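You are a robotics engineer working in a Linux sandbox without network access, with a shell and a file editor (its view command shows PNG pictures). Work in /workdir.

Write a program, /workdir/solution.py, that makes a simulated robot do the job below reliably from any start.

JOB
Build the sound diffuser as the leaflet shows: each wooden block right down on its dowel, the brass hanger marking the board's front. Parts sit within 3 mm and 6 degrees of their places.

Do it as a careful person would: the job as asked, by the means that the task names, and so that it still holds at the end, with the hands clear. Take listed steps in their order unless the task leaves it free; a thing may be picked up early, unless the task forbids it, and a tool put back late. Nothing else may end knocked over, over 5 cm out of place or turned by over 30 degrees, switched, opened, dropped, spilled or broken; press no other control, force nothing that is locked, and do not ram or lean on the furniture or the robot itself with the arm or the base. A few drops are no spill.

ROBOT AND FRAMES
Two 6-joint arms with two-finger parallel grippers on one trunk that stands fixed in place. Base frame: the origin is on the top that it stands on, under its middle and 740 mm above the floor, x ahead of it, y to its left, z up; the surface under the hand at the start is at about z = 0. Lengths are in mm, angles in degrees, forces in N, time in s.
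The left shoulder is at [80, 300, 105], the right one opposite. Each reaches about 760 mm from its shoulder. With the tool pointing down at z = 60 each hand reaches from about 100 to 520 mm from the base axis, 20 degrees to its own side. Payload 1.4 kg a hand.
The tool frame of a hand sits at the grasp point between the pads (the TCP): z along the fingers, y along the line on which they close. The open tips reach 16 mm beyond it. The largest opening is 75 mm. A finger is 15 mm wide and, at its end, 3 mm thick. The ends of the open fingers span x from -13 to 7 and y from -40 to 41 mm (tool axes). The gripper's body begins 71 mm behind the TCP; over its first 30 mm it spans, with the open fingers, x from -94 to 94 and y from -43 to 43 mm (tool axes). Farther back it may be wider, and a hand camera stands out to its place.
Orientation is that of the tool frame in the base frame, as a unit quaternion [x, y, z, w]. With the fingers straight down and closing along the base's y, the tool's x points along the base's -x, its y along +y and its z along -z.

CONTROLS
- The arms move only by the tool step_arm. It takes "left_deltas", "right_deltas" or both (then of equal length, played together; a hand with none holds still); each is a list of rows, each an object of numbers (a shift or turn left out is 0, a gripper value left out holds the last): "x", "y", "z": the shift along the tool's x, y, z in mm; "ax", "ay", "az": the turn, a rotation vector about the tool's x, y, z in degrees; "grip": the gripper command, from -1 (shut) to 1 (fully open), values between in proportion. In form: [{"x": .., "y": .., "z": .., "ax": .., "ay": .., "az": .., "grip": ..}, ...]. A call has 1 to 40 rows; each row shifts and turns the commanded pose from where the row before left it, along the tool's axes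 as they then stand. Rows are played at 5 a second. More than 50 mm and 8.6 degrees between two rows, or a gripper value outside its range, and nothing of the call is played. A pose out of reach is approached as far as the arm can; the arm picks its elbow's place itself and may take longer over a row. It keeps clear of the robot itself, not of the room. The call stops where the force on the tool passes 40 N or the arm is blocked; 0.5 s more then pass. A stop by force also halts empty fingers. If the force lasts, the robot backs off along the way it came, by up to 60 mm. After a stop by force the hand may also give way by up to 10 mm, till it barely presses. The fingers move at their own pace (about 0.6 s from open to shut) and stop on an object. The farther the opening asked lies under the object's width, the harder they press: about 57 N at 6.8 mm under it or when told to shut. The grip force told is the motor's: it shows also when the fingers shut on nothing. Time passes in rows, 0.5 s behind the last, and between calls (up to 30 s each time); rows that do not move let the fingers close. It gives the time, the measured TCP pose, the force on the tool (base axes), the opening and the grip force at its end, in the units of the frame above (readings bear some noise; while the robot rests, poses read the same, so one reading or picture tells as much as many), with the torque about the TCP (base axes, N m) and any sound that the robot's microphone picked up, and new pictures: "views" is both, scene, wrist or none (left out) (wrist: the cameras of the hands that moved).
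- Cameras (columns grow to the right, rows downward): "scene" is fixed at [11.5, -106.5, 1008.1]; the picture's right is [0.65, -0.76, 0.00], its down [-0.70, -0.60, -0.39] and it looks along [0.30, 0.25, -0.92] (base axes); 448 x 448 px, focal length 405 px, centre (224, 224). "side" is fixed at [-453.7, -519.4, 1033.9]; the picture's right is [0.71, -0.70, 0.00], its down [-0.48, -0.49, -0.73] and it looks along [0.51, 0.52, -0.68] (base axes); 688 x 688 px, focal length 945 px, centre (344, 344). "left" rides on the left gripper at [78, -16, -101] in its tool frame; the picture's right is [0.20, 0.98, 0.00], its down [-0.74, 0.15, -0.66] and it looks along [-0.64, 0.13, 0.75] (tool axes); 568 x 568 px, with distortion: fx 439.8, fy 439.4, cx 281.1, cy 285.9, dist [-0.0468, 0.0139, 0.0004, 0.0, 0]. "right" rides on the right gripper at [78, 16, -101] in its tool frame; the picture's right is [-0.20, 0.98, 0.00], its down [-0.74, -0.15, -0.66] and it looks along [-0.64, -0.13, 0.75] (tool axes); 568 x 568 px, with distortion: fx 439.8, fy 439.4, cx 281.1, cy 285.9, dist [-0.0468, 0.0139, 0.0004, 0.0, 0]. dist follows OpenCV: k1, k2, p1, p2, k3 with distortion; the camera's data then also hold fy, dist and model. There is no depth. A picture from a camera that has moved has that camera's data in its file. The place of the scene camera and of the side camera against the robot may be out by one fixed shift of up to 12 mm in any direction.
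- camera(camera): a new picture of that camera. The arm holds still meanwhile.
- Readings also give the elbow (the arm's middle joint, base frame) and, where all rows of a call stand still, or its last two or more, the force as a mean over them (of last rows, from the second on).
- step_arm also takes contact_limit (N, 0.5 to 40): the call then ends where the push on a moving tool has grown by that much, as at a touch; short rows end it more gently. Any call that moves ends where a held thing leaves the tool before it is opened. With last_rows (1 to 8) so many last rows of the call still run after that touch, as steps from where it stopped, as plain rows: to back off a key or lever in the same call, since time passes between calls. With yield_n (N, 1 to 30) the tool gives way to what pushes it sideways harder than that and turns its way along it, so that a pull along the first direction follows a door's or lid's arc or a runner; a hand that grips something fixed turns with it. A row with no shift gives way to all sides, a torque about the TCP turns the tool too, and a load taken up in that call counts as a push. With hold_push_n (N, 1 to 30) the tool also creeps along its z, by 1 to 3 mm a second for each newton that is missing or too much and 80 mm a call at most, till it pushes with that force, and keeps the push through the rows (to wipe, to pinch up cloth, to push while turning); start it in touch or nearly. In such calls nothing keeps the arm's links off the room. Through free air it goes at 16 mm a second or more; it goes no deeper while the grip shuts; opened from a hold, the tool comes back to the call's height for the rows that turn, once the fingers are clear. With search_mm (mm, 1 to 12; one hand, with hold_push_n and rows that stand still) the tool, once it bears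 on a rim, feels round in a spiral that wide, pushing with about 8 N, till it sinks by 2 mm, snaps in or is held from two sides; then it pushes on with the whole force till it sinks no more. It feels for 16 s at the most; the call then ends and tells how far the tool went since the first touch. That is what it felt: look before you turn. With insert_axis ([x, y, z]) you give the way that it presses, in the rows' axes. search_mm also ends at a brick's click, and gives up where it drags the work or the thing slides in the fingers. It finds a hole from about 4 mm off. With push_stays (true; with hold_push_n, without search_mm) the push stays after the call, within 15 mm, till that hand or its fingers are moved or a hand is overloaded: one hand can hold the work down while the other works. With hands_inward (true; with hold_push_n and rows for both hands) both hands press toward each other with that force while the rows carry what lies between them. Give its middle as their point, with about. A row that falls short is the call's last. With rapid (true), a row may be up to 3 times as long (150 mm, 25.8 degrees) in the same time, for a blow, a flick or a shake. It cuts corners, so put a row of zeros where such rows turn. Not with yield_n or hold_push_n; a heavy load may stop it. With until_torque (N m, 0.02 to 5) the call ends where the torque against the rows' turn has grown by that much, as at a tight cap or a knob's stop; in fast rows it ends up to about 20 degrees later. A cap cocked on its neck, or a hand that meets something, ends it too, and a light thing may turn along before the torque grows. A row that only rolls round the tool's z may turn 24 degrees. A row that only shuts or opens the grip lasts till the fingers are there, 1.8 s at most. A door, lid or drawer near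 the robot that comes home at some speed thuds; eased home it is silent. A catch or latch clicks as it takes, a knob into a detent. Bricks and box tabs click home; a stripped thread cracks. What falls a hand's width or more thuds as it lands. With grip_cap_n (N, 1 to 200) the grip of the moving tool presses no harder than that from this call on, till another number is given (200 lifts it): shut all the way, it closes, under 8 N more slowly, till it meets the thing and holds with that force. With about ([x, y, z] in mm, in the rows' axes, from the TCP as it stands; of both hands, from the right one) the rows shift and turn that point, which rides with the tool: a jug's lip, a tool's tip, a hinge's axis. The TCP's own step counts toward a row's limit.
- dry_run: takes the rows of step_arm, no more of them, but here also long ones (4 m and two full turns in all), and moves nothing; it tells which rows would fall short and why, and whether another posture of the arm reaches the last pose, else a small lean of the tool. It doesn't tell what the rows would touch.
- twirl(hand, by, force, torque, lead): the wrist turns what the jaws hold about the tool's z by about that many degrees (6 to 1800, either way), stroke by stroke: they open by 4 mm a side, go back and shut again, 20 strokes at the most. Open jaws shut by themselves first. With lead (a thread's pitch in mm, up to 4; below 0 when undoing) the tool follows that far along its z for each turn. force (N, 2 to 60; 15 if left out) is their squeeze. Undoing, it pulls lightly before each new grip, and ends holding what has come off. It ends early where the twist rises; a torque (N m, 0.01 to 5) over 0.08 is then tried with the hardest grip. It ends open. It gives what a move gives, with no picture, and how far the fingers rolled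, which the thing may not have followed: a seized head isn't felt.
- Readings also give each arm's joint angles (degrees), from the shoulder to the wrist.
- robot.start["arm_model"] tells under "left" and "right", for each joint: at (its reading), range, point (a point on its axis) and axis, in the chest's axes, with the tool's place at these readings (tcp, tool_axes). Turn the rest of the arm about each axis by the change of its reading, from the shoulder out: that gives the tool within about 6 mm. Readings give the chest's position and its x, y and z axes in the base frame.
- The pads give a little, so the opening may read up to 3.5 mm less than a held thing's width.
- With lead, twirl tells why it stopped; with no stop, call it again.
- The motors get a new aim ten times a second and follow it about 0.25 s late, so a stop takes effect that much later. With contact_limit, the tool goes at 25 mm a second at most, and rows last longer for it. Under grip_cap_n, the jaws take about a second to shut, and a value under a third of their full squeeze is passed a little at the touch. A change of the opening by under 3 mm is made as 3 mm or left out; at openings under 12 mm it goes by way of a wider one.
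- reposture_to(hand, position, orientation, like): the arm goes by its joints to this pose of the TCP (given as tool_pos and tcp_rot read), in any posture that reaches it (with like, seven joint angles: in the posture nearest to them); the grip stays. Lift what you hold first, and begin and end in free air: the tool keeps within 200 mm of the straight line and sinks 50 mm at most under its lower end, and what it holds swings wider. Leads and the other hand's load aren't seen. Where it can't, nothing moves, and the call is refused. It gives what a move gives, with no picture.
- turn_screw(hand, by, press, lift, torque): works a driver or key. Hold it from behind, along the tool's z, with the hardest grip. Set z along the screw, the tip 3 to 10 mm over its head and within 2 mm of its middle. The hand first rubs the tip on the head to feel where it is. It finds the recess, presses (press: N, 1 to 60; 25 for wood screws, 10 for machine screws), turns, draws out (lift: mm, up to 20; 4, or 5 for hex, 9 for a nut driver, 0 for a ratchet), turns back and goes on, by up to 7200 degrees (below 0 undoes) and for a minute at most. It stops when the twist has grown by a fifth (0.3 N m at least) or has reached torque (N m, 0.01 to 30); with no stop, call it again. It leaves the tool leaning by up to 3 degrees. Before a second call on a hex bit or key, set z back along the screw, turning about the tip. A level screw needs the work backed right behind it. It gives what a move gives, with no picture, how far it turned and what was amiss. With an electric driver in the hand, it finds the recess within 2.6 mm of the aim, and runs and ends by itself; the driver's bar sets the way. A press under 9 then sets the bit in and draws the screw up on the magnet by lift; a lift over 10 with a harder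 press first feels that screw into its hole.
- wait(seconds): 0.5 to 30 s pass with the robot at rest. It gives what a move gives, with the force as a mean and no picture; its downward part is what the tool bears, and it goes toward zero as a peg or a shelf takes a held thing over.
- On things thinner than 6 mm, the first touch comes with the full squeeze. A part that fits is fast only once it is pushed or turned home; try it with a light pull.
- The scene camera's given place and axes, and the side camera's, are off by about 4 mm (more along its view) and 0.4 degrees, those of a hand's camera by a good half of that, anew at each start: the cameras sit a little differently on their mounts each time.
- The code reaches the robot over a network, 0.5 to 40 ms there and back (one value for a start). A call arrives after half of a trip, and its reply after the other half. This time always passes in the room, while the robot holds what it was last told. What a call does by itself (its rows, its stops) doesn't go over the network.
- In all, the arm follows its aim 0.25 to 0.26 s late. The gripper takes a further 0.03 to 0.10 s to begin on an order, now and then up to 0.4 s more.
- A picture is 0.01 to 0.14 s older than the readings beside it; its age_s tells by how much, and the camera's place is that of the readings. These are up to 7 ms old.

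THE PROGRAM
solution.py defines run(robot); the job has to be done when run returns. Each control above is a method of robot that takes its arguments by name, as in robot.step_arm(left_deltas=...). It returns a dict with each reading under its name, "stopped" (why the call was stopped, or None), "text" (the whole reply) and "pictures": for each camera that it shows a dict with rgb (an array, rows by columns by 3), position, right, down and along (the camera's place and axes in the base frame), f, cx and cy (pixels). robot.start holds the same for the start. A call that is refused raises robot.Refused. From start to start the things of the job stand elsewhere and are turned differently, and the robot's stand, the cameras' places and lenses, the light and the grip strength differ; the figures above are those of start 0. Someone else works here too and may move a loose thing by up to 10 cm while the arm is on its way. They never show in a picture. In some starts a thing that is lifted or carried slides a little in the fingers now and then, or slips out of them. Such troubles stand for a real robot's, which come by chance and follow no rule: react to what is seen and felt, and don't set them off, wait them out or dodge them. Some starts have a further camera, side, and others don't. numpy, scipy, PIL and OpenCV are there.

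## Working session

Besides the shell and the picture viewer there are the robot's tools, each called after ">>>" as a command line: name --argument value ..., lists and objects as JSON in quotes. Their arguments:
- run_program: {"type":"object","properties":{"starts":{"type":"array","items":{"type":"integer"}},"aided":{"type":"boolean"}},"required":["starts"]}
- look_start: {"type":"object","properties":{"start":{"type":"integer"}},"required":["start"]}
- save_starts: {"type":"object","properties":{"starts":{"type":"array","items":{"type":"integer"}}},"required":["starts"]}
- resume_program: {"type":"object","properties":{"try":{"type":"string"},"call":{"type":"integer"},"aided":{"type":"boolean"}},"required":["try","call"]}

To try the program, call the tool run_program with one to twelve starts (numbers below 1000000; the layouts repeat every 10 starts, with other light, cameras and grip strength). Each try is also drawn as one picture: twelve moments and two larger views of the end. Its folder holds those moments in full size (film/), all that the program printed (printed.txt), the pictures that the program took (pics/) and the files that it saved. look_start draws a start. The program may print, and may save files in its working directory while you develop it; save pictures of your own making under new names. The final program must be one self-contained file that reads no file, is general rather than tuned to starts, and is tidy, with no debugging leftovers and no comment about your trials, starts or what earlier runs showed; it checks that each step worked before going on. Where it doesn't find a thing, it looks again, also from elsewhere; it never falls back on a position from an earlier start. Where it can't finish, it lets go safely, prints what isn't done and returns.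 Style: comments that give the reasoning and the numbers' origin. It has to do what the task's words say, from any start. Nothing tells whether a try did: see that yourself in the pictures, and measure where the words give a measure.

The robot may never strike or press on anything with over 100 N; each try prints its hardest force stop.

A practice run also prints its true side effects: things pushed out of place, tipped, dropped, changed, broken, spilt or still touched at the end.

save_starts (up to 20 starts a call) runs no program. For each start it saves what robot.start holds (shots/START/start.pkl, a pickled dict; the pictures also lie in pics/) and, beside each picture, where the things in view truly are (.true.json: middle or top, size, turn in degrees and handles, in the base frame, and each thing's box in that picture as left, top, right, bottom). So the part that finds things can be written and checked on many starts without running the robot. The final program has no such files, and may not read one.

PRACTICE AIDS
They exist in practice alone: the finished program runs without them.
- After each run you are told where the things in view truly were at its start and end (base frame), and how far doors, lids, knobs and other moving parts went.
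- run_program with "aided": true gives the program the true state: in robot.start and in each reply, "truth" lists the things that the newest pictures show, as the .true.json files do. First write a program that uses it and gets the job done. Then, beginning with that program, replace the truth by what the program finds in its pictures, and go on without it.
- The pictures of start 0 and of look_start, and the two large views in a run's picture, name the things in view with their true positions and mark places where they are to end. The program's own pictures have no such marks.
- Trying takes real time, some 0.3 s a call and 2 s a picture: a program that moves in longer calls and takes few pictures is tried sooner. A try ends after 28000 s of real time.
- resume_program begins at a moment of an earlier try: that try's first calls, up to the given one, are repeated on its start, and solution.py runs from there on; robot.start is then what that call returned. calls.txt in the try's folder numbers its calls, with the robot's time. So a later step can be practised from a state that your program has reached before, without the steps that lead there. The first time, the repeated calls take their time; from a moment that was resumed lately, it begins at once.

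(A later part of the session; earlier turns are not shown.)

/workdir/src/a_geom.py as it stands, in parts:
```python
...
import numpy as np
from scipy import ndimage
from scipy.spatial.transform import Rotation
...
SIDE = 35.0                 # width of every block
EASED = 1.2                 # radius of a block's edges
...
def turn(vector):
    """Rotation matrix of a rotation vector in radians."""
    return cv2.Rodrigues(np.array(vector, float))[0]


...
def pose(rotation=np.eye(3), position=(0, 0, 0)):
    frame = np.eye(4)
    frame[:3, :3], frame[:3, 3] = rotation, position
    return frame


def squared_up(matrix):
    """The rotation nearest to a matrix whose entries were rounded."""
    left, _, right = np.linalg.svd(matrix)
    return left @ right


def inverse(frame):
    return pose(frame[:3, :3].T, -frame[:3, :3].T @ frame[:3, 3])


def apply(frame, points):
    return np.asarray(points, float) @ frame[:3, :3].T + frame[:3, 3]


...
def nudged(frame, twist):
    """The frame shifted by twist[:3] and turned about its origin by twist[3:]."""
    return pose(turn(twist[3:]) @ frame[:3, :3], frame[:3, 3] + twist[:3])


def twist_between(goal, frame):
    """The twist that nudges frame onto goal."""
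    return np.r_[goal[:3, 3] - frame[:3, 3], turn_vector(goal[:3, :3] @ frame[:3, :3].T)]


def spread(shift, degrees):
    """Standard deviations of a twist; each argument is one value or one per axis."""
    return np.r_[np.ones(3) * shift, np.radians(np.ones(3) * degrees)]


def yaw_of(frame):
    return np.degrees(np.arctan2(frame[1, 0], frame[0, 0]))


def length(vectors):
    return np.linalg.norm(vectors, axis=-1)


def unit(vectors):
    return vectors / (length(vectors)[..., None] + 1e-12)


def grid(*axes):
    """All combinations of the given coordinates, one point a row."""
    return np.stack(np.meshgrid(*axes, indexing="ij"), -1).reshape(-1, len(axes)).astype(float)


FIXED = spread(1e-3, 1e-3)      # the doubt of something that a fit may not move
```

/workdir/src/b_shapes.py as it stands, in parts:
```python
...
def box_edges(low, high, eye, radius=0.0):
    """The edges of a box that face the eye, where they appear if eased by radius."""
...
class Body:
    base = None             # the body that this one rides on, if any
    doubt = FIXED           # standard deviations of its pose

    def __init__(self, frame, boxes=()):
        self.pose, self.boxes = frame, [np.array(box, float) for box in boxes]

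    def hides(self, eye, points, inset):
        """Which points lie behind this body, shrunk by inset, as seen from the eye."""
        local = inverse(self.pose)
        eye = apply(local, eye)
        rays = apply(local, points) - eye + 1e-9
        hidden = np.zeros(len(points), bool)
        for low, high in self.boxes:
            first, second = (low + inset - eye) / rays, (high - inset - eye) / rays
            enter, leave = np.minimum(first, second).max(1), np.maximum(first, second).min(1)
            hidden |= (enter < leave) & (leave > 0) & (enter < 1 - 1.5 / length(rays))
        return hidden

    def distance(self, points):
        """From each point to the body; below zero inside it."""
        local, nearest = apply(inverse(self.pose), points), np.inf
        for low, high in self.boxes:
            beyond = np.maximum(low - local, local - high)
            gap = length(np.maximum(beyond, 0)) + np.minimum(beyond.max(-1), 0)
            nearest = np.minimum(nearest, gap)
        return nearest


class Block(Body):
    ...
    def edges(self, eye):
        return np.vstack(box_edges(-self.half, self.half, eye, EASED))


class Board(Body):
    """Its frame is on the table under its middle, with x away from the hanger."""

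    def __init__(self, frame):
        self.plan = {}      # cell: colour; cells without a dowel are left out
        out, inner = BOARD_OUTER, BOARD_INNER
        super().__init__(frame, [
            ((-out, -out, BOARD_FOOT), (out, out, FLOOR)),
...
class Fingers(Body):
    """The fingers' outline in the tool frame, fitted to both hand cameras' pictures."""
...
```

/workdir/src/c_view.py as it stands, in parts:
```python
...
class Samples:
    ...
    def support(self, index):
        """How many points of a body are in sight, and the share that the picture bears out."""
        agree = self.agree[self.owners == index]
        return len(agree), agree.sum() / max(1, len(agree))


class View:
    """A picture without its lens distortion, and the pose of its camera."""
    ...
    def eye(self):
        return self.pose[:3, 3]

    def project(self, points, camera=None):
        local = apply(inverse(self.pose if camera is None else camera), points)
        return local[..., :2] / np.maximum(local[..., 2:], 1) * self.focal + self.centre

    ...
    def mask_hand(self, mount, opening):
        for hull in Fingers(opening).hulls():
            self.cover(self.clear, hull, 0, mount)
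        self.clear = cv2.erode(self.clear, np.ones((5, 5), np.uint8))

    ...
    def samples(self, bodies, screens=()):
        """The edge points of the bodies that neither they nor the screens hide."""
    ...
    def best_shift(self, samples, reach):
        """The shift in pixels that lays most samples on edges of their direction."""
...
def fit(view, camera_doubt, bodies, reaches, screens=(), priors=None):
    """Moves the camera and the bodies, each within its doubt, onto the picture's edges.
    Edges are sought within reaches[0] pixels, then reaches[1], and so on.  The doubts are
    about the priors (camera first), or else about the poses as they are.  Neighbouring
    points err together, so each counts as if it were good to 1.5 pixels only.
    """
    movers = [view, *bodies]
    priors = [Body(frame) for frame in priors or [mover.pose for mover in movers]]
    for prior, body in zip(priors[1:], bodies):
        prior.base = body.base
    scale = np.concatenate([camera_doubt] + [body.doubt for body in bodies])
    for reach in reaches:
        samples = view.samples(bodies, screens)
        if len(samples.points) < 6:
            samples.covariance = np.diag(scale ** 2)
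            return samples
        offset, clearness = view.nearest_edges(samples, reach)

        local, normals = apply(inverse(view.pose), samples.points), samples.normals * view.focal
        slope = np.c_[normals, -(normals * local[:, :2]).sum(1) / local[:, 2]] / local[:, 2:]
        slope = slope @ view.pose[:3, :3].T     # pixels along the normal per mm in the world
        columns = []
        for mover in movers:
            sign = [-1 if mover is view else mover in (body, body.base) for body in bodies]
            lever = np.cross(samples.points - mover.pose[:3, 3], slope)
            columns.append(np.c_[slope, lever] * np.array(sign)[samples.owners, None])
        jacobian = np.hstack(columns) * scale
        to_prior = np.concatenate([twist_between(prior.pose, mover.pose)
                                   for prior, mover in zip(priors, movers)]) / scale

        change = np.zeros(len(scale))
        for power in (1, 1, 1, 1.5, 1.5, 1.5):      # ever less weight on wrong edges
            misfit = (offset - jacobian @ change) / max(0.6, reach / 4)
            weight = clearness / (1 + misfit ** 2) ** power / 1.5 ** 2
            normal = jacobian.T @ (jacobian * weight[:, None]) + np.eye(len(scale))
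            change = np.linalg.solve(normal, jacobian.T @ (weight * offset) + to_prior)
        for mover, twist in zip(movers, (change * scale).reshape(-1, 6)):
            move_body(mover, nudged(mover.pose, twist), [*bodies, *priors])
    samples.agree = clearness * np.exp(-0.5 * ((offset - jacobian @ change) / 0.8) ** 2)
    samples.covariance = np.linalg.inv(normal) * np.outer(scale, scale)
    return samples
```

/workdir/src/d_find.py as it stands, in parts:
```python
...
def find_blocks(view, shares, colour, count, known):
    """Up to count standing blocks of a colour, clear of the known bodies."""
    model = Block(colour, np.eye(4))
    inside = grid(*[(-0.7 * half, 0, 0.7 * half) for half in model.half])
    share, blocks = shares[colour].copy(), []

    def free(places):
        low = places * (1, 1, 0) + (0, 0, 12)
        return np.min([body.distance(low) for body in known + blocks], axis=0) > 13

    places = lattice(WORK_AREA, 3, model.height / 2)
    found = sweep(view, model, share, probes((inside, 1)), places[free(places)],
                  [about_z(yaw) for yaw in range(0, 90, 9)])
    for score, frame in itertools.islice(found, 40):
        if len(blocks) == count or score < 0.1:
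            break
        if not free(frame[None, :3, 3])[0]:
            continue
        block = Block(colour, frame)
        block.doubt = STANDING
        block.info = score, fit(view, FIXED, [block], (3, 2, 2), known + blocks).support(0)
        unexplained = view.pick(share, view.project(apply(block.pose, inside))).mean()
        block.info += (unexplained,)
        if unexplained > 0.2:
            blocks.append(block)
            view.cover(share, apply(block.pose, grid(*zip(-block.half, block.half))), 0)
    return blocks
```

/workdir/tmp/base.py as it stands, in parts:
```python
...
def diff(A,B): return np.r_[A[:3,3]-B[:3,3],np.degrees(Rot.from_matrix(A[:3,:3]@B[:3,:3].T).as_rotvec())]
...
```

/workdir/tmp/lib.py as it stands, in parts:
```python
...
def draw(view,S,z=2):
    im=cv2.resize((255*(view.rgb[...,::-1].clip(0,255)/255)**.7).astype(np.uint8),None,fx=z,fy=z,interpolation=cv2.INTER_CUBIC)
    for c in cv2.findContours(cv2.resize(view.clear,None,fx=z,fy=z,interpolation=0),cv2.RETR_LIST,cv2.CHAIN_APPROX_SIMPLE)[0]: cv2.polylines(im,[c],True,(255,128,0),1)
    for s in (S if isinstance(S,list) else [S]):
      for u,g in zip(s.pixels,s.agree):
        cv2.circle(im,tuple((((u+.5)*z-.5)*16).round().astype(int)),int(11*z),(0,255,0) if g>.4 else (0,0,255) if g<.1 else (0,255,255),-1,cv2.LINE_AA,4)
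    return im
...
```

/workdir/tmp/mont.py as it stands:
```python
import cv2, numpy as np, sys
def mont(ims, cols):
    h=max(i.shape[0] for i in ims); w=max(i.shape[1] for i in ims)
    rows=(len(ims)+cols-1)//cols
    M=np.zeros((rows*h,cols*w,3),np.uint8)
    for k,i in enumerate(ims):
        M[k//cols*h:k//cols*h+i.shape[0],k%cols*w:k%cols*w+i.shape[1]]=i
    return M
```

```bash
cd /workdir/tmp; python3 - <<'E'
import pickle,numpy as np
for i in (0,8,33):
    st=pickle.load(open(f'/workdir/shots/{i}/start.pkl','rb'))
    if i==0: print([k for k in st]); print({k:v for k,v in st['pictures']['left'].items() if k!='rgb'})
    print(i,st['chest position'],st['chest axes'])
    for side in ('left','right')[:2 if i==0 else 1]:
        for k,v in st['arm_model'][side].items(): print(side,k,v)
L=pickle.load(open('/workdir/runs/003_start8/log.pkl','rb'))
print(L[3]['text']); print([k for k in L[3]])
E
cat ../runs/003_start8/printed.txt | head -40
```

```text
['stopped', 'text', 'time', 'left_tool_pos', 'left_tcp_rot', 'left_contact_force', 'left_moment', 'left_gripper_width', 'left_finger_force', 'left_joint angles', 'left_elbow', 'right_tool_pos', 'right_tcp_rot', 'right_contact_force', 'right_moment', 'right_gripper_width', 'right_finger_force', 'right_joint angles', 'right_elbow', 'chest position', 'chest axes', 'pictures', 'arm_model']
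{'position': array([320.4, 280.1, 214.2]), 'right': array([-0.2035,  0.9791, -0.0021]), 'down': array([0.7508, 0.1574, 0.6415]), 'along': array([ 0.6284,  0.1289, -0.7672]), 'f': 439.8, 'cx': 281.1, 'cy': 285.9, 'fy': 439.4, 'dist': array([-0.0468,  0.0139,  0.0004,  0.    ,  0.    ]), 'model': 'radial', 'age_s': 0.035}
0 [0.1, 0.0, 104.8] [[1.0, 0.0, 0.0], [0.0, 1.0, 0.0], [0.0, 0.0, 1.0]]
left at [0.37, 25.61, 0.0, 76.07, 79.41, 89.65, 0.44]
left range [[-148.0, 173.0], [-88.0, 118.0], [0.0, 0.0], [2.0, 175.0], [-88.0, 88.0], [2.0, 178.0], [-118.0, 118.0]]
left point [[60.0, 300.0, -40.9], [80.0, 299.8, 0.0], [80.0, 299.8, 0.0], [194.1, 299.1, 238.1], [446.2, 297.5, 247.3], [484.3, 297.3, 172.6], [444.1, 297.3, 138.0]]
left axis [[0.0, 0.0, -1.0], [0.0064, 1.0, 0.0], [0.0, 0.0, 0.0], [0.0064, 1.0, 0.0], [0.0064, 1.0, 0.0], [0.9998, -0.0064, -0.0188], [0.0188, 0.0059, 0.9998]]
left slides [False, False, False, False, False, False, False]
left tcp [397.6, 296.5, 7.9]
left tool_axes [[-0.9998, -0.0013, 0.0188], [-0.0014, 1.0, -0.0059], [-0.0188, -0.0059, -0.9998]]
right at [0.42, 26.65, 0.0, 73.14, 82.08, 89.58, 0.38]
right range [[-148.0, 173.0], [-88.0, 118.0], [0.0, 0.0], [2.0, 175.0], [-88.0, 88.0], [2.0, 178.0], [-118.0, 118.0]]
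right point [[60.0, -300.0, -40.9], [80.0, -299.8, 0.0], [80.0, -299.8, 0.0], [198.4, -299.0, 236.0], [450.1, -297.1, 253.4], [487.1, -296.9, 178.2], [446.5, -296.9, 144.2]]
right axis [[0.0, 0.0, 1.0], [-0.0073, 1.0, 0.0], [0.0, 0.0, 0.0], [-0.0073, 1.0, 0.0], [-0.0073, 1.0, 0.0], [-0.9994, -0.0073, 0.0327], [-0.0327, 0.0071, -0.9994]]
right slides [False, False, False, False, False, False, False]
right tcp [398.2, -296.0, 14.7]
right tool_axes [[-0.9995, -0.0007, 0.0327], [-0.0005, 1.0, 0.0071], [-0.0327, 0.0071, -0.9994]]
8 [0.1, 0.1, 104.6] [[1.0, 0.0, 0.0], [0.0, 1.0, 0.0], [0.0, 0.0, 1.0]]
left at [0.38, 25.59, 0.0, 76.48, 78.86, 89.65, 0.45]
left range [[-148.0, 173.0], [-88.0, 118.0], [0.0, 0.0], [2.0, 175.0], [-88.0, 88.0], [2.0, 178.0], [-118.0, 118.0]]
left point [[60.0, 300.0, -40.9], [80.0, 299.8, 0.0], [80.0, 299.8, 0.0], [194.0, 299.1, 238.1], [446.1, 297.4, 245.6], [484.4, 297.2, 171.0], [444.4, 297.3, 136.3]]
left axis [[0.0, 0.0, -1.0], [0.0066, 1.0, 0.0], [0.0, 0.0, 0.0], [0.0066, 1.0, 0.0], [0.0066, 1.0, 0.0], [0.9999, -0.0066, -0.0161], [0.0162, 0.0059, 0.9999]]
left slides [False, False, False, False, False, False, False]
left tcp [398.3, 296.4, 6.1]
left tool_axes [[-0.9999, -0.0013, 0.0162], [-0.0014, 1.0, -0.0059], [-0.0162, -0.0059, -0.9999]]
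33 [-0.1, -0.1, 105.1] [[1.0, 0.0, 0.0], [0.0, 1.0, 0.0], [0.0, 0.0, 1.0]]
left at [0.39, 25.64, 0.0, 76.11, 79.38, 89.66, 0.42]
left range [[-148.0, 173.0], [-88.0, 118.0], [0.0, 0.0], [2.0, 175.0], [-88.0, 88.0], [2.0, 178.0], [-118.0, 118.0]]
left point [[60.0, 300.0, -40.9], [80.0, 299.8, 0.0], [80.0, 299.8, 0.0], [194.2, 299.1, 238.0], [446.3, 297.3, 246.9], [484.4, 297.1, 172.1], [444.2, 297.2, 137.6]]
left axis [[0.0, 0.0, -1.0], [0.0068, 1.0, 0.0], [0.0, 0.0, 0.0], [0.0068, 1.0, 0.0], [0.0068, 1.0, 0.0], [0.9998, -0.0068, -0.0197], [0.0198, 0.0058, 0.9998]]
left slides [False, False, False, False, False, False, False]
left tcp [397.6, 296.4, 7.5]
left tool_axes [[-0.9998, -0.0006, 0.0198], [-0.0007, 1.0, -0.0058], [-0.0198, -0.0058, -0.9998]]
time: 3.5
left_tool_pos: [277.5, 401.8, 155.9]
left_tcp_rot: [-0.216, 0.976, 0.003, -0.004]
left_contact_force: [1.1, -0.2, -0.2]
left_moment: [0.02, 0.02, -0.02]
left_gripper_width: 75.1
left_finger_force: 0.1
left_joint angles: [-24.9, 3.2, 0.0, 94.4, 82.8, 90.4, 0.1]
left_elbow: [92.2, 315.0, 369.0]
right_tool_pos: [360.7, -299.1, 147.8]
right_tcp_rot: [-0.001, 1.0, 0.001, 0.001]
right_contact_force: [3.6, 0.1, 2.1]
right_moment: [-0.01, -0.04, 0.02]
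right_gripper_width: 75.1
right_finger_force: 0.0
right_joint angles: [0.1, 16.3, 0.0, 80.7, 82.9, 89.9, 0.0]
right_elbow: [154.0, -300.0, 358.1]
right joints allow a turn about the tool's z of: [120.0, -120.0]
chest position: [0.1, 0.1, 104.6]
chest axes: [[1.0, 0.0, 0.0], [0.0, 1.0, 0.0], [0.0, 0.0, 1.0]]
['stopped', 'text', 'time', 'left_tool_pos', 'left_tcp_rot', 'left_contact_force', 'left_moment', 'left_gripper_width', 'left_finger_force', 'left_joint angles', 'left_elbow', 'right_tool_pos', 'right_tcp_rot', 'right_contact_force', 'right_moment', 'right_gripper_width', 'right_finger_force', 'right_joint angles', 'right_elbow', "right joints allow a turn about the tool's z of", 'chest position', 'chest axes', 'truth', 'pictures', 'cmd', 'side']
left t 1.0 aim [360. 300. 150.] err [ 3.9 -2.2 -1.3 -0.3 -0.3  0.1] F [3.4, -0.8, 2.2] w 75.1 None []
left t 2.6 aim [280. 400. 155.] err [-2.3  2.   0.9  0.3  0.4 -0. ] F [2.6, 0.2, 2.7] w 75.1 None []
right t 3.5 aim [ 360. -300.  150.] err [ 0.7  0.9 -2.2  0.1 -0.1  0.1] F [3.6, 0.1, 2.1] w 75.1 None []
right t 5.0 aim [ 280. -400.  155.] err [ 0.  -1.2  0.3 -0.3  0.2  0. ] F [2.1, 0.9, -0.3] w 75.1 None []
left t 7.8 aim [280. 100. 150.] err [-2.8  1.   0.8 -0.2 -0.1 -0.2] F [-1.9, 2.7, -2.4] w 75.1 None []
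left t 10.4 aim [296.7 112.6 126.8] err [-0.4 -2.   0.2  0.4  0.5  0.5] F [0.5, -0.5, 0.9] w 75.1 None []
left t 12.0 aim [278.5  89.2 149.5] err [ 0.4  2.6  0.7  0.5 -0.2 -0.6] F [2.2, -1.8, 2.8] w 75.1 None []
left t 14.4 aim [262.6  53.3 126.3] err [ 0.9 -1.2  0.6 -1.  -0.2  0.1] F [-1.8, 2.5, -1.3] w 75.1 None []
left t 17.0 aim [284.9  78.2 131.1] err [ 0.3  0.3 -2.2  0.5 -0.2 -0. ] F [-1.0, 0.0, -1.0] w 75.1 None []
left t 19.0 aim [178.  102.9 167. ] err [ 2.  -0.8  2.  -0.3  0.1 -0.1] F [1.0, -0.5, 0.0] w 75.1 None []
left t 20.9 aim [245.7 110.8 142.6] err [-1.5  1.7 -0.   0.1 -0.4  0.3] F [1.6, -2.3, 2.7] w 75.1 None []
left t 23.0 aim [233.   18.3 145.3] err [-1.2 -1.3 -0.1 -0.4  0.4 -0.2] F [-1.7, 1.5, -1.2] w 75.1 None []
left t 24.3 aim [246.3  77.8 129.1] err [ 0.1 -0.1 -0.5  0.5  0.6  0.2] F [3.6, -4.9, 2.6] w 75.1 None []
left t 26.6 aim [187.5  56.1 141.4] err [ 1.3 -1.2 -0.2 -0.2 -0.3 -0. ] F [0.1, 1.4, -1.0] w 75.1 None []
left t 28.6 aim [189.9 152.9 147.5] err [-1.8  1.8 -0.2  0.6 -0.4 -0.2] F [0.0, -0.7, 1.0] w 75.1 None []
left t 31.8 aim [315.1 158.7 159.1] err [ 0.1 -1.1  1.2 -0.2 -0.1  0.3] F [-1.8, 0.1, -0.5] w 75.1 None []
left t 35.0 aim [165.1 131.9 157. ] err [-0.1  0.4 -0.9 -0.4  0.6 -0.5] F [1.7, -1.2, 1.6] w 75.1 None []
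left t 38.2 aim [370.9 202.8 125.7] err [-1.2  1.8  1.6  0.5 -0.6  0.2] F [-0.7, -0.7, 0.1] w 75.1 None []
left t 39.8 aim [269.1 204.4 137. ] err [-0.8  1.4  0.6 -0.2  0.7  0.1] F [1.6, 0.6, 0.0] w 75.1 None []
left t 41.6 aim [285.2  85.8 166.8] err [ 1.3 -1.2 -0.2 -0.4 -0.2  0.1] F [-0.2, 0.3, -1.6] w 75.1 None []
left t 44.2 aim [193.4  41.6 168.5] err [ 3.4 -1.4 -0.8  0.4 -0.1 -0.1] F [1.2, -1.3, 0.7] w 75.1 None []
left t 47.4 aim [305.2  93.7 130.6] err [-4.2  2.4  3.2 -0.1 -0.1  0.3] F [0.5, 0.4, 0.9] w 75.1 None []
left t 48.8 aim [314.8 132.1 138. ] err [ 1.9  0.3 -2.2  0.9  0.4 -0.2] F [0.9, -1.4, 0.3] w 75.1 None []
left t 51.4 aim [202.1 128.4 126.9] err [ 0.9 -0.1  0.5 -0.8  0.1 -0.1] F [0.6, -0.6, 0.1] w 75.1 None []
left t 54.2 aim [232.   38.1 128.5] err [-1.4 -0.3  1.  -0.1 -0.9 -0.4] F [-3.5, 4.3, -3.8] w 75.1 None []
left t 59.2 aim [280.3  94.4 163.9] err [ 0.2 -1.4 -2.9 -0.1  0.4  0.8] F [0.6, -0.2, 0.7] w 75.1 None []
left t 60.8 aim [299.4  90.7 140.5] err [-1.1  2.8  0.1  0.5 -0.  -0.1] F [-2.5, 2.4, -1.9] w 75.1 None []
left t 64.4 aim [280. 100. 150.] err [ 0.9 -1.3 -1.8 -0.2  0.5 -0.2] F [-0.4, -0.5, -1.0] w 75.1 None []
left t 67.1 aim [280. 400. 155.] err [ 0.2  2.   2.4  0.3 -0.5  0.1] F [-3.4, -2.0, -2.4] w 75.1 None []
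right t 69.9 aim [ 280. -100.  150.] err [-1.1  1.3  3.2  0.2 -0.3  0. ] F [-2.8, -2.6, -2.6] w 75.1 None []
right t 73.6 aim [314.9 -62.8 155.1] err [ 1.1 -2.3 -1.5 -0.4  0.4 -0.6] F [1.9, 0.9, -0.1] w 75.1 None []
right t 75.0 aim [316.1 -41.  131.4] err [-0.9  0.1  0.8  0.6 -0.2  0.6] F [-0.8, -1.3, -0.9] w 75.1 None []
right t 77.3 aim [240.1 -30.7 168.3] err [ 1.6  1.9  0.7 -0.7  0.2 -0.1] F [1.6, 1.4, 0.7] w 75.1 None []
right t 79.5 aim [325.9 -90.8 166.1] err [-2.1 -0.3  0.3  0.7 -0.1 -0.1] F [-0.2, -0.5, -0.2] w 75.1 None []
right t 81.7 aim [220.3 -60.6 127.9] err [ 3.  -1.3 -1.8 -0.5  0.3  0.3] F [0.4, 0.3, 1.2] w 75.1 None []
right t 84.1 aim [ 366.8 -114.8  146.8] err [-3.1  1.   0.6  0.2 -0.5 -0.1] F [-1.8, 0.0, -0.2] w 75.1 None []
right t 86.3 aim [ 281.8 -108.7  161. ] err [-0.8  0.2  1.2 -0.1  0.7  0. ] F [0.9, 0.0, 1.2] w 75.1 None []
right t 88.7 aim [227.9 -46.2 149.4] err [ 1.5  1.   0.   0.4 -0.4 -0.1] F [-1.0, -0.3, -0.9] w 75.1 None []
right t 91.3 aim [289.2  -6.6 131.3] err [ 1.2 -3.1  2.  -0.2 -0.3 -0.6] F [0.1, -0.3, 0.9] w 75.1 None []
right t 92.9 aim [269.6 -22.2 169.1] err [-1.4  0.7 -2.4  0.3  0.2  0.3] F [-2.5, -5.4, -3.2] w 75.1 None []
```

```bash
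cd /workdir; cat > src/e_chain.py <<'E'

# --------------------------------------------------------------------------------------
# An arm's geometry
# --------------------------------------------------------------------------------------
def angle_about(axis, start, end):
    """The turn about a unit axis that takes start's direction to end's."""
    across = start[[1, 2, 0]] * end[[2, 0, 1]] - start[[2, 0, 1]] * end[[1, 2, 0]]
    return np.arctan2(axis @ across, start @ end - (axis @ start) * (axis @ end))


class Chain:
    """Six joints: a swivel, three parallel hinges, and two whose axes meet at the wrist.

    Angles are radians from the posture that the robot's model describes.
    """

    def __init__(self, start, side):
        model = {key: np.array(value, float) for key, value in start["arm_model"][side].items()}
        real = length(model["axis"]) > 0.5      # the model lists a seventh joint without an axis
        chest = pose(squared_up(np.transpose(start["chest axes"])), start["chest position"])
        self.limits = np.radians(model["range"] - model["at"][:, None])[real].T
        self.points = apply(chest, model["point"][real])
        self.axes = unit(model["axis"][real] @ chest[:3, :3].T)
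        self.tool = chest @ pose(squared_up(model["tool_axes"].T), model["tcp"])
        self.wrist = self.points[4] + self.axes[4] * (self.axes[4] @ (self.points[5] - self.points[4]))

    def hinge(self, index, angle):
        rotation = turn(self.axes[index] * angle)
        return pose(rotation, self.points[index] - rotation @ self.points[index])

    def links(self, angles):
        """How each link has moved from the model's posture."""
        return list(itertools.accumulate(map(self.hinge, range(6), angles), np.matmul))

    def tool_at(self, angles):
        return self.links(angles)[-1] @ self.tool

    def angles_for(self, tool):
        """The joint angles, elbow up and limits aside, that put the tool at this pose."""
        (base, shoulder, elbow, knuckle), (up, normal, _, _, tilt_axis, roll_axis) = \
            self.points[:4], self.axes
        motion = tool @ inverse(self.tool)
        swivel = angle_about(up, self.wrist - base, apply(motion, self.wrist) - base)
        motion = self.hinge(0, -swivel) @ motion
        pointing = motion[:3, :3] @ roll_axis
        pitch = angle_about(normal, roll_axis, pointing)
        hand = turn(normal * pitch)
        tilt = angle_about(tilt_axis, roll_axis, pointing @ hand)
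        roll = angle_about(roll_axis, tilt_axis,
                           motion[:3, :3] @ tilt_axis @ hand @ turn(tilt_axis * tilt))
        span = apply(motion, self.wrist) + hand @ (knuckle - self.wrist) - shoulder
        upper, fore = elbow - shoulder, knuckle - elbow
        cosine = (span @ span - upper @ upper - fore @ fore) / (2 * length(upper) * length(fore))
        bend = np.arccos(np.clip(cosine, -1, 1)) - angle_about(normal, upper, fore)
        lift = angle_about(normal, upper + turn(normal * bend) @ fore, span)
        return np.array([swivel, lift, bend, pitch - lift - bend, tilt, roll])
E
cd tmp; cat > t11.py <<'E'
from lib import *
D=pickle.load(open('fit_003b.pkl','rb'));st=pickle.load(open('/workdir/shots/8/start.pkl','rb'))
def reading(r,s): return pose(Rotation.from_quat(r[s+'_tcp_rot']).as_matrix(),r[s+'_tool_pos'])
from scipy.optimize import least_squares
for side in('left','right'):
    c=Chain(st,side);at=np.delete(st['arm_model'][side]['at'],2);E=[];Q=[];Y=[]
    t=time.time()
    for d in D:
        if d['side']!=side:continue
        T=reading(d['r'],side);q=c.angles_for(T);Q.append(q);Y.append(d['T']@inverse(d['mount']))
        E.append(np.r_[np.degrees(q)+at-np.delete(d['r'][side+'_joint angles'],2),twist_between(c.tool_at(q),T)*[1,1,1,57,57,57]])
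    print(side,(time.time()-t)/len(Q),abs(np.array(E)).max(0))
    dQ=np.sign(np.diff(np.array(Q),axis=0,prepend=np.zeros((1,6))))
    def arms(q):
        L=c.links(q);P=[apply(l,p) for l,p in zip(L,c.points)];A=[l[:3,:3]@a for l,a in zip(L,c.axes)];m=apply(L[-1]@c.tool,(-40,0,-110))
        return np.array([np.cross(m-p,[0,0,-1])@a for p,a in zip(P,A)])/300
    G=np.array([arms(q) for q in Q])
    def model(x,k):
        q=Q[k];return nudged(np.eye(4),x[12:18])@c.tool_at(q+x[:6]+x[18:24]*G[k]+x[24:30]*q+x[30:36]*dQ[k])@nudged(np.eye(4),x[6:12])
    for name,W,sag,gain,back in (('base',spread((1,1,.01),(.001,.001,.3)),1e-3,1e-5,1e-3),('tilt',spread((1,1,3),(.5,.5,.3)),1e-3,1e-5,1e-3),('sag',spread((1,1,.01),(.001,.001,.3)),1,1e-5,1e-3),('gain',spread((1,1,.01),(.001,.001,.3)),1e-3,.01,1e-3),('back',spread((1,1,.01),(.001,.001,.3)),1e-3,1e-5,.2),('tilt+sag',spread((1,1,3),(.5,.5,.3)),1,1e-5,1e-3),('all',spread((1,1,3),(.5,.5,.3)),1,.01,.2)):
        sig=np.r_[np.radians([2]*6),spread(2,.4),W,np.radians([sag]*6),[gain]*6,np.radians([back]*6)]
        res=lambda x:np.array([twist_between(Y[k],model(x*sig,k)) for k in range(len(Q))])
        r=least_squares(lambda x:np.r_[(res(x)/spread(.3,.1)).ravel(),x],np.zeros(36));x=r.x*sig
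        print(name,(res(r.x)*[1,1,1,57,57,57]).std(0),'d',np.degrees(x[:6]),'W',x[12:18]*[1,1,1,57,57,57],'sag',np.degrees(x[18:24]),'g',x[24:30]*100,'b',np.degrees(x[30:]))
E
python3 t11.py
```

```text
left 0.0006156726316972213 [0.12 0.11 0.17 0.21 0.11 0.16 0.06 0.05 0.02 0.   0.   0.  ]
base [0.59 0.37 0.85 0.14 0.1  0.14] d [ 0.52 -0.02  0.8  -0.02  0.87 -1.94] W [ 0.03  0.08 -0.    0.   -0.   -0.02] sag [-0.  0.  0.  0. -0.  0.] g [-0.  0.  0. -0.  0.  0.] b [-0. -0.  0. -0.  0.  0.]
tilt [0.44 0.34 0.2  0.08 0.06 0.1 ] d [ 0.03  0.49  0.23  0.5   0.29 -1.97] W [ 1.09  1.75 -4.34  0.17 -0.95 -0.34] sag [ 0.  0.  0.  0. -0.  0.] g [-0.  0.  0. -0.  0.  0.] b [-0.  0.  0. -0.  0.  0.]
sag [0.53 0.38 0.85 0.13 0.1  0.14] d [ 0.52 -0.11  0.47  0.02  0.88 -1.96] W [-0.03  0.05 -0.    0.   -0.    0.01] sag [ 0.    0.11  0.24  0.8  -0.61  0.14] g [-0.  0. -0.  0.  0.  0.] b [-0. -0.  0. -0.  0.  0.]
gain [0.55 0.36 0.86 0.13 0.1  0.14] d [ 0.57  0.05  0.75 -0.09  0.87 -1.95] W [-0.02  0.29 -0.    0.   -0.    0.02] sag [ 0. -0.  0.  0.  0.  0.] g [-0.05  0.09  0.15 -0.17  0.49  0.05] b [-0. -0.  0. -0.  0.  0.]
back [0.51 0.3  0.85 0.13 0.09 0.12] d [ 0.52  0.08  0.65  0.06  0.88 -1.98] W [-0.06 -0.03 -0.    0.   -0.    0.02] sag [ 0.  0.  0.  0. -0. -0.] g [-0.  0.  0. -0.  0.  0.] b [-0.1  -0.02  0.01 -0.03 -0.05 -0.04]
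tilt+sag [0.38 0.33 0.16 0.06 0.06 0.1 ] d [-0.07  0.15  0.79 -0.02  0.26 -1.96] W [ 1.26  1.43 -1.09  0.05 -1.11 -0.45] sag [0.   0.4  0.03 1.28 1.22 0.08] g [-0.  0.  0. -0. -0.  0.] b [-0. -0.  0. -0.  0.  0.]
all [0.24 0.22 0.12 0.05 0.04 0.04] d [ 0.03  0.6   0.38  0.17  0.21 -1.98] W [ 1.32  1.5  -1.17 -0.02 -1.27 -0.47] sag [0.   0.3  0.14 0.67 0.39 0.03] g [-0.32  0.17  0.18 -0.12 -0.79 -0.14] b [-0.11 -0.   -0.   -0.01 -0.04  0.  ]
right 0.0005864060443380605 [0.1  0.12 0.16 0.18 0.13 0.09 0.03 0.04 0.02 0.   0.   0.  ]
base [0.51 0.53 0.67 0.12 0.11 0.11] d [-1.4  -0.07  1.26  1.66  0.74  0.62] W [ 2.28  0.54 -0.   -0.   -0.    1.09] sag [-0.  0.  0.  0. -0.  0.] g [-0.  0.  0. -0.  0.  0.] b [-0. -0.  0. -0. -0.  0.]
tilt [0.43 0.51 0.25 0.1  0.08 0.11] d [-1.68 -0.04  0.52  2.34  0.35  0.66] W [ 3.08 -1.07 -6.27 -0.41 -0.41  1.28] sag [-0.  0.  0.  0. -0.  0.] g [-0.  0.  0. -0. -0.  0.] b [-0. -0.  0. -0. -0.  0.]
sag [0.51 0.47 0.66 0.1  0.09 0.11] d [-1.41 -0.37  0.2   1.85  0.75  0.59] W [ 2.21  0.68 -0.   -0.   -0.    1.07] sag [-0.    0.31  0.82  1.12  0.69  0.  ] g [ 0.  0.  0.  0. -0.  0.] b [-0. -0.  0. -0. -0.  0.]
gain [0.52 0.49 0.65 0.12 0.09 0.1 ] d [-1.44  0.11  0.73  2.06  0.76  0.62] W [ 2.28  0.52 -0.   -0.   -0.    1.08] sag [-0.  0.  0.  0.  0. -0.] g [ 0.05  0.63  0.63 -0.34 -0.39  0.1 ] b [-0. -0.  0. -0. -0.  0.]
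back [0.43 0.37 0.64 0.08 0.1  0.09] d [-1.35  0.15  0.91  1.79  0.77  0.54] W [ 2.    0.5  -0.   -0.   -0.    0.95] sag [-0.  0.  0.  0. -0. -0.] g [ 0.  0.  0. -0.  0. -0.] b [-0.1   0.01  0.06 -0.01 -0.06 -0.02]
tilt+sag [0.44 0.46 0.22 0.07 0.07 0.11] d [-1.77 -0.28  0.05  2.32  0.35  0.64] W [ 3.13 -0.48 -4.45 -0.18 -0.6   1.37] sag [-0.    0.39  0.51  1.21  1.48  0.  ] g [-0.  0.  0. -0. -0.  0.] b [-0. -0.  0. -0. -0.  0.]
all [0.29 0.29 0.18 0.05 0.06 0.07] d [-1.89  0.09  0.04  2.52  0.33  0.62] W [ 3.11 -0.38 -4.1  -0.09 -0.72  1.36] sag [-0.    0.35  0.19  0.97  0.22  0.01] g [ 0.18  0.34  0.32 -0.09 -0.85  0.04] b [-0.11 -0.02  0.01 -0.   -0.04 -0.01]
```

```bash
cd /workdir; python3 - <<'E'
s=open('src/a_geom.py').read()
s=s.replace('''def spread(shift, degrees):
    """Standard deviations of a twist; each argument is one value or one per axis."""
    return np.r_[np.ones(3) * shift, np.radians(np.ones(3) * degrees)]
''','''def spread(shift, degrees, axes=np.eye(3)):
    """The doubt of a pose, as the root of its twist's covariance.

    shift and degrees are standard deviations: one value, or one for each of the axes.
    """
    return linalg.block_diag(axes * shift, axes * np.radians(degrees))
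''').replace("from scipy import ndimage","from scipy import linalg, ndimage")
s=s.replace('''def yaw_of(frame):''','''def blend(start, end, share):
    return nudged(start, share * twist_between(end, start))


def yaw_of(frame):''')
open('src/a_geom.py','w').write(s)
s=open('src/c_view.py').read()
s=s.replace("    scale = np.concatenate([camera_doubt] + [body.doubt for body in bodies])","    root = linalg.block_diag(camera_doubt, *[body.doubt for body in bodies])")
s=s.replace("samples.covariance = np.diag(scale ** 2)","samples.covariance = root @ root.T")
s=s.replace("np.hstack(columns) * scale","np.hstack(columns) @ root")
s=s.replace('''        to_prior = np.concatenate([twist_between(prior.pose, mover.pose)
                                   for prior, mover in zip(priors, movers)]) / scale
''','''        to_prior = np.linalg.solve(root, np.concatenate(
            [twist_between(prior.pose, mover.pose) for prior, mover in zip(priors, movers)]))
''')
s=s.replace("len(scale)","len(root)").replace("(change * scale).reshape","(root @ change).reshape").replace("np.linalg.inv(normal) * np.outer(scale, scale)","root @ np.linalg.solve(normal, root.T)")
open('src/c_view.py','w').write(s)
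s=open('src/b_shapes.py').read()
s=s.replace("    doubt = FIXED           # standard deviations of its pose","    doubt = FIXED           # how far a fit may move it")
s=s.replace('''        return np.vstack(box_edges(-self.half, self.half, eye, EASED))
''','''        return np.vstack(box_edges(-self.half, self.half, eye, EASED))

    def corners(self):
        return apply(self.pose, grid(*zip(-self.half, self.half)))

    def skin(self):
        """Points on its sides, in its own frame, for collision checks."""
        points = grid(*[np.linspace(-half, half, 2 + int(half / 6)) for half in self.half])
        return points[abs(points[:, :2]).max(1) == SIDE / 2]
''')
open('src/b_shapes.py','w').write(s)
s=open('src/d_find.py').read()
s=s.replace("apply(block.pose, grid(*zip(-block.half, block.half)))","block.corners()")
open('src/d_find.py','w').write(s)
E
cd tmp; cat > m5.py <<'E'
from lib import *
ims=[]
def reading(r,s): return pose(Rotation.from_quat(r[s+'_tcp_rot']).as_matrix(),r[s+'_tool_pos'])
L=pickle.load(open('/workdir/runs/003_start8/log.pkl','rb'))
for side,k in (('left',10),('right',40)):
    r=[x for x in L if side in x.get('pictures',{}) and side+'_tool_pos' in x][5]
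    v=View(r['pictures'][side]);mount=inverse(reading(r,side))@v.pose;v.pose=mount
    F=Fingers(75);S=v.samples([F]);sc,sh=v.best_shift(S,16);v.pose=mount@pose(position=np.r_[-sh*125/v.focal,0])
    S=fit(v,spread(2,.3),[F],(4,3,2,2),priors=[mount,F.pose]);print(S.support(0),twist_between(v.pose,mount)*[1,1,1,57,57,57])
    v.mask_hand(v.pose,75);ims.append(draw(v,S,1))
    im=draw(v,[],1)
    for p in v.project(F.skin()): cv2.circle(im,tuple(p.round().astype(int)),1,(0,255,255),-1)
    ims.append(im)
# right camera looking at the left hand
for r in L[-4:-1]:
    if 'right' in r.get('pictures',{}): ims.append(cv2.cvtColor(r['pictures']['right']['rgb'],cv2.COLOR_RGB2BGR)[::-1,::-1])
cv2.imwrite('a.png',mont(ims,3))
E
rm -f a.png; python3 m5.py
```

```text
(48, np.float64(0.8246145942863233)) [-0.83  0.7  -0.87  0.1  -0.05 -0.05]
(48, np.float64(0.8768305970186633)) [ 0.74  1.5  -0.69 -0.15 -0.01 -0.  ]
```

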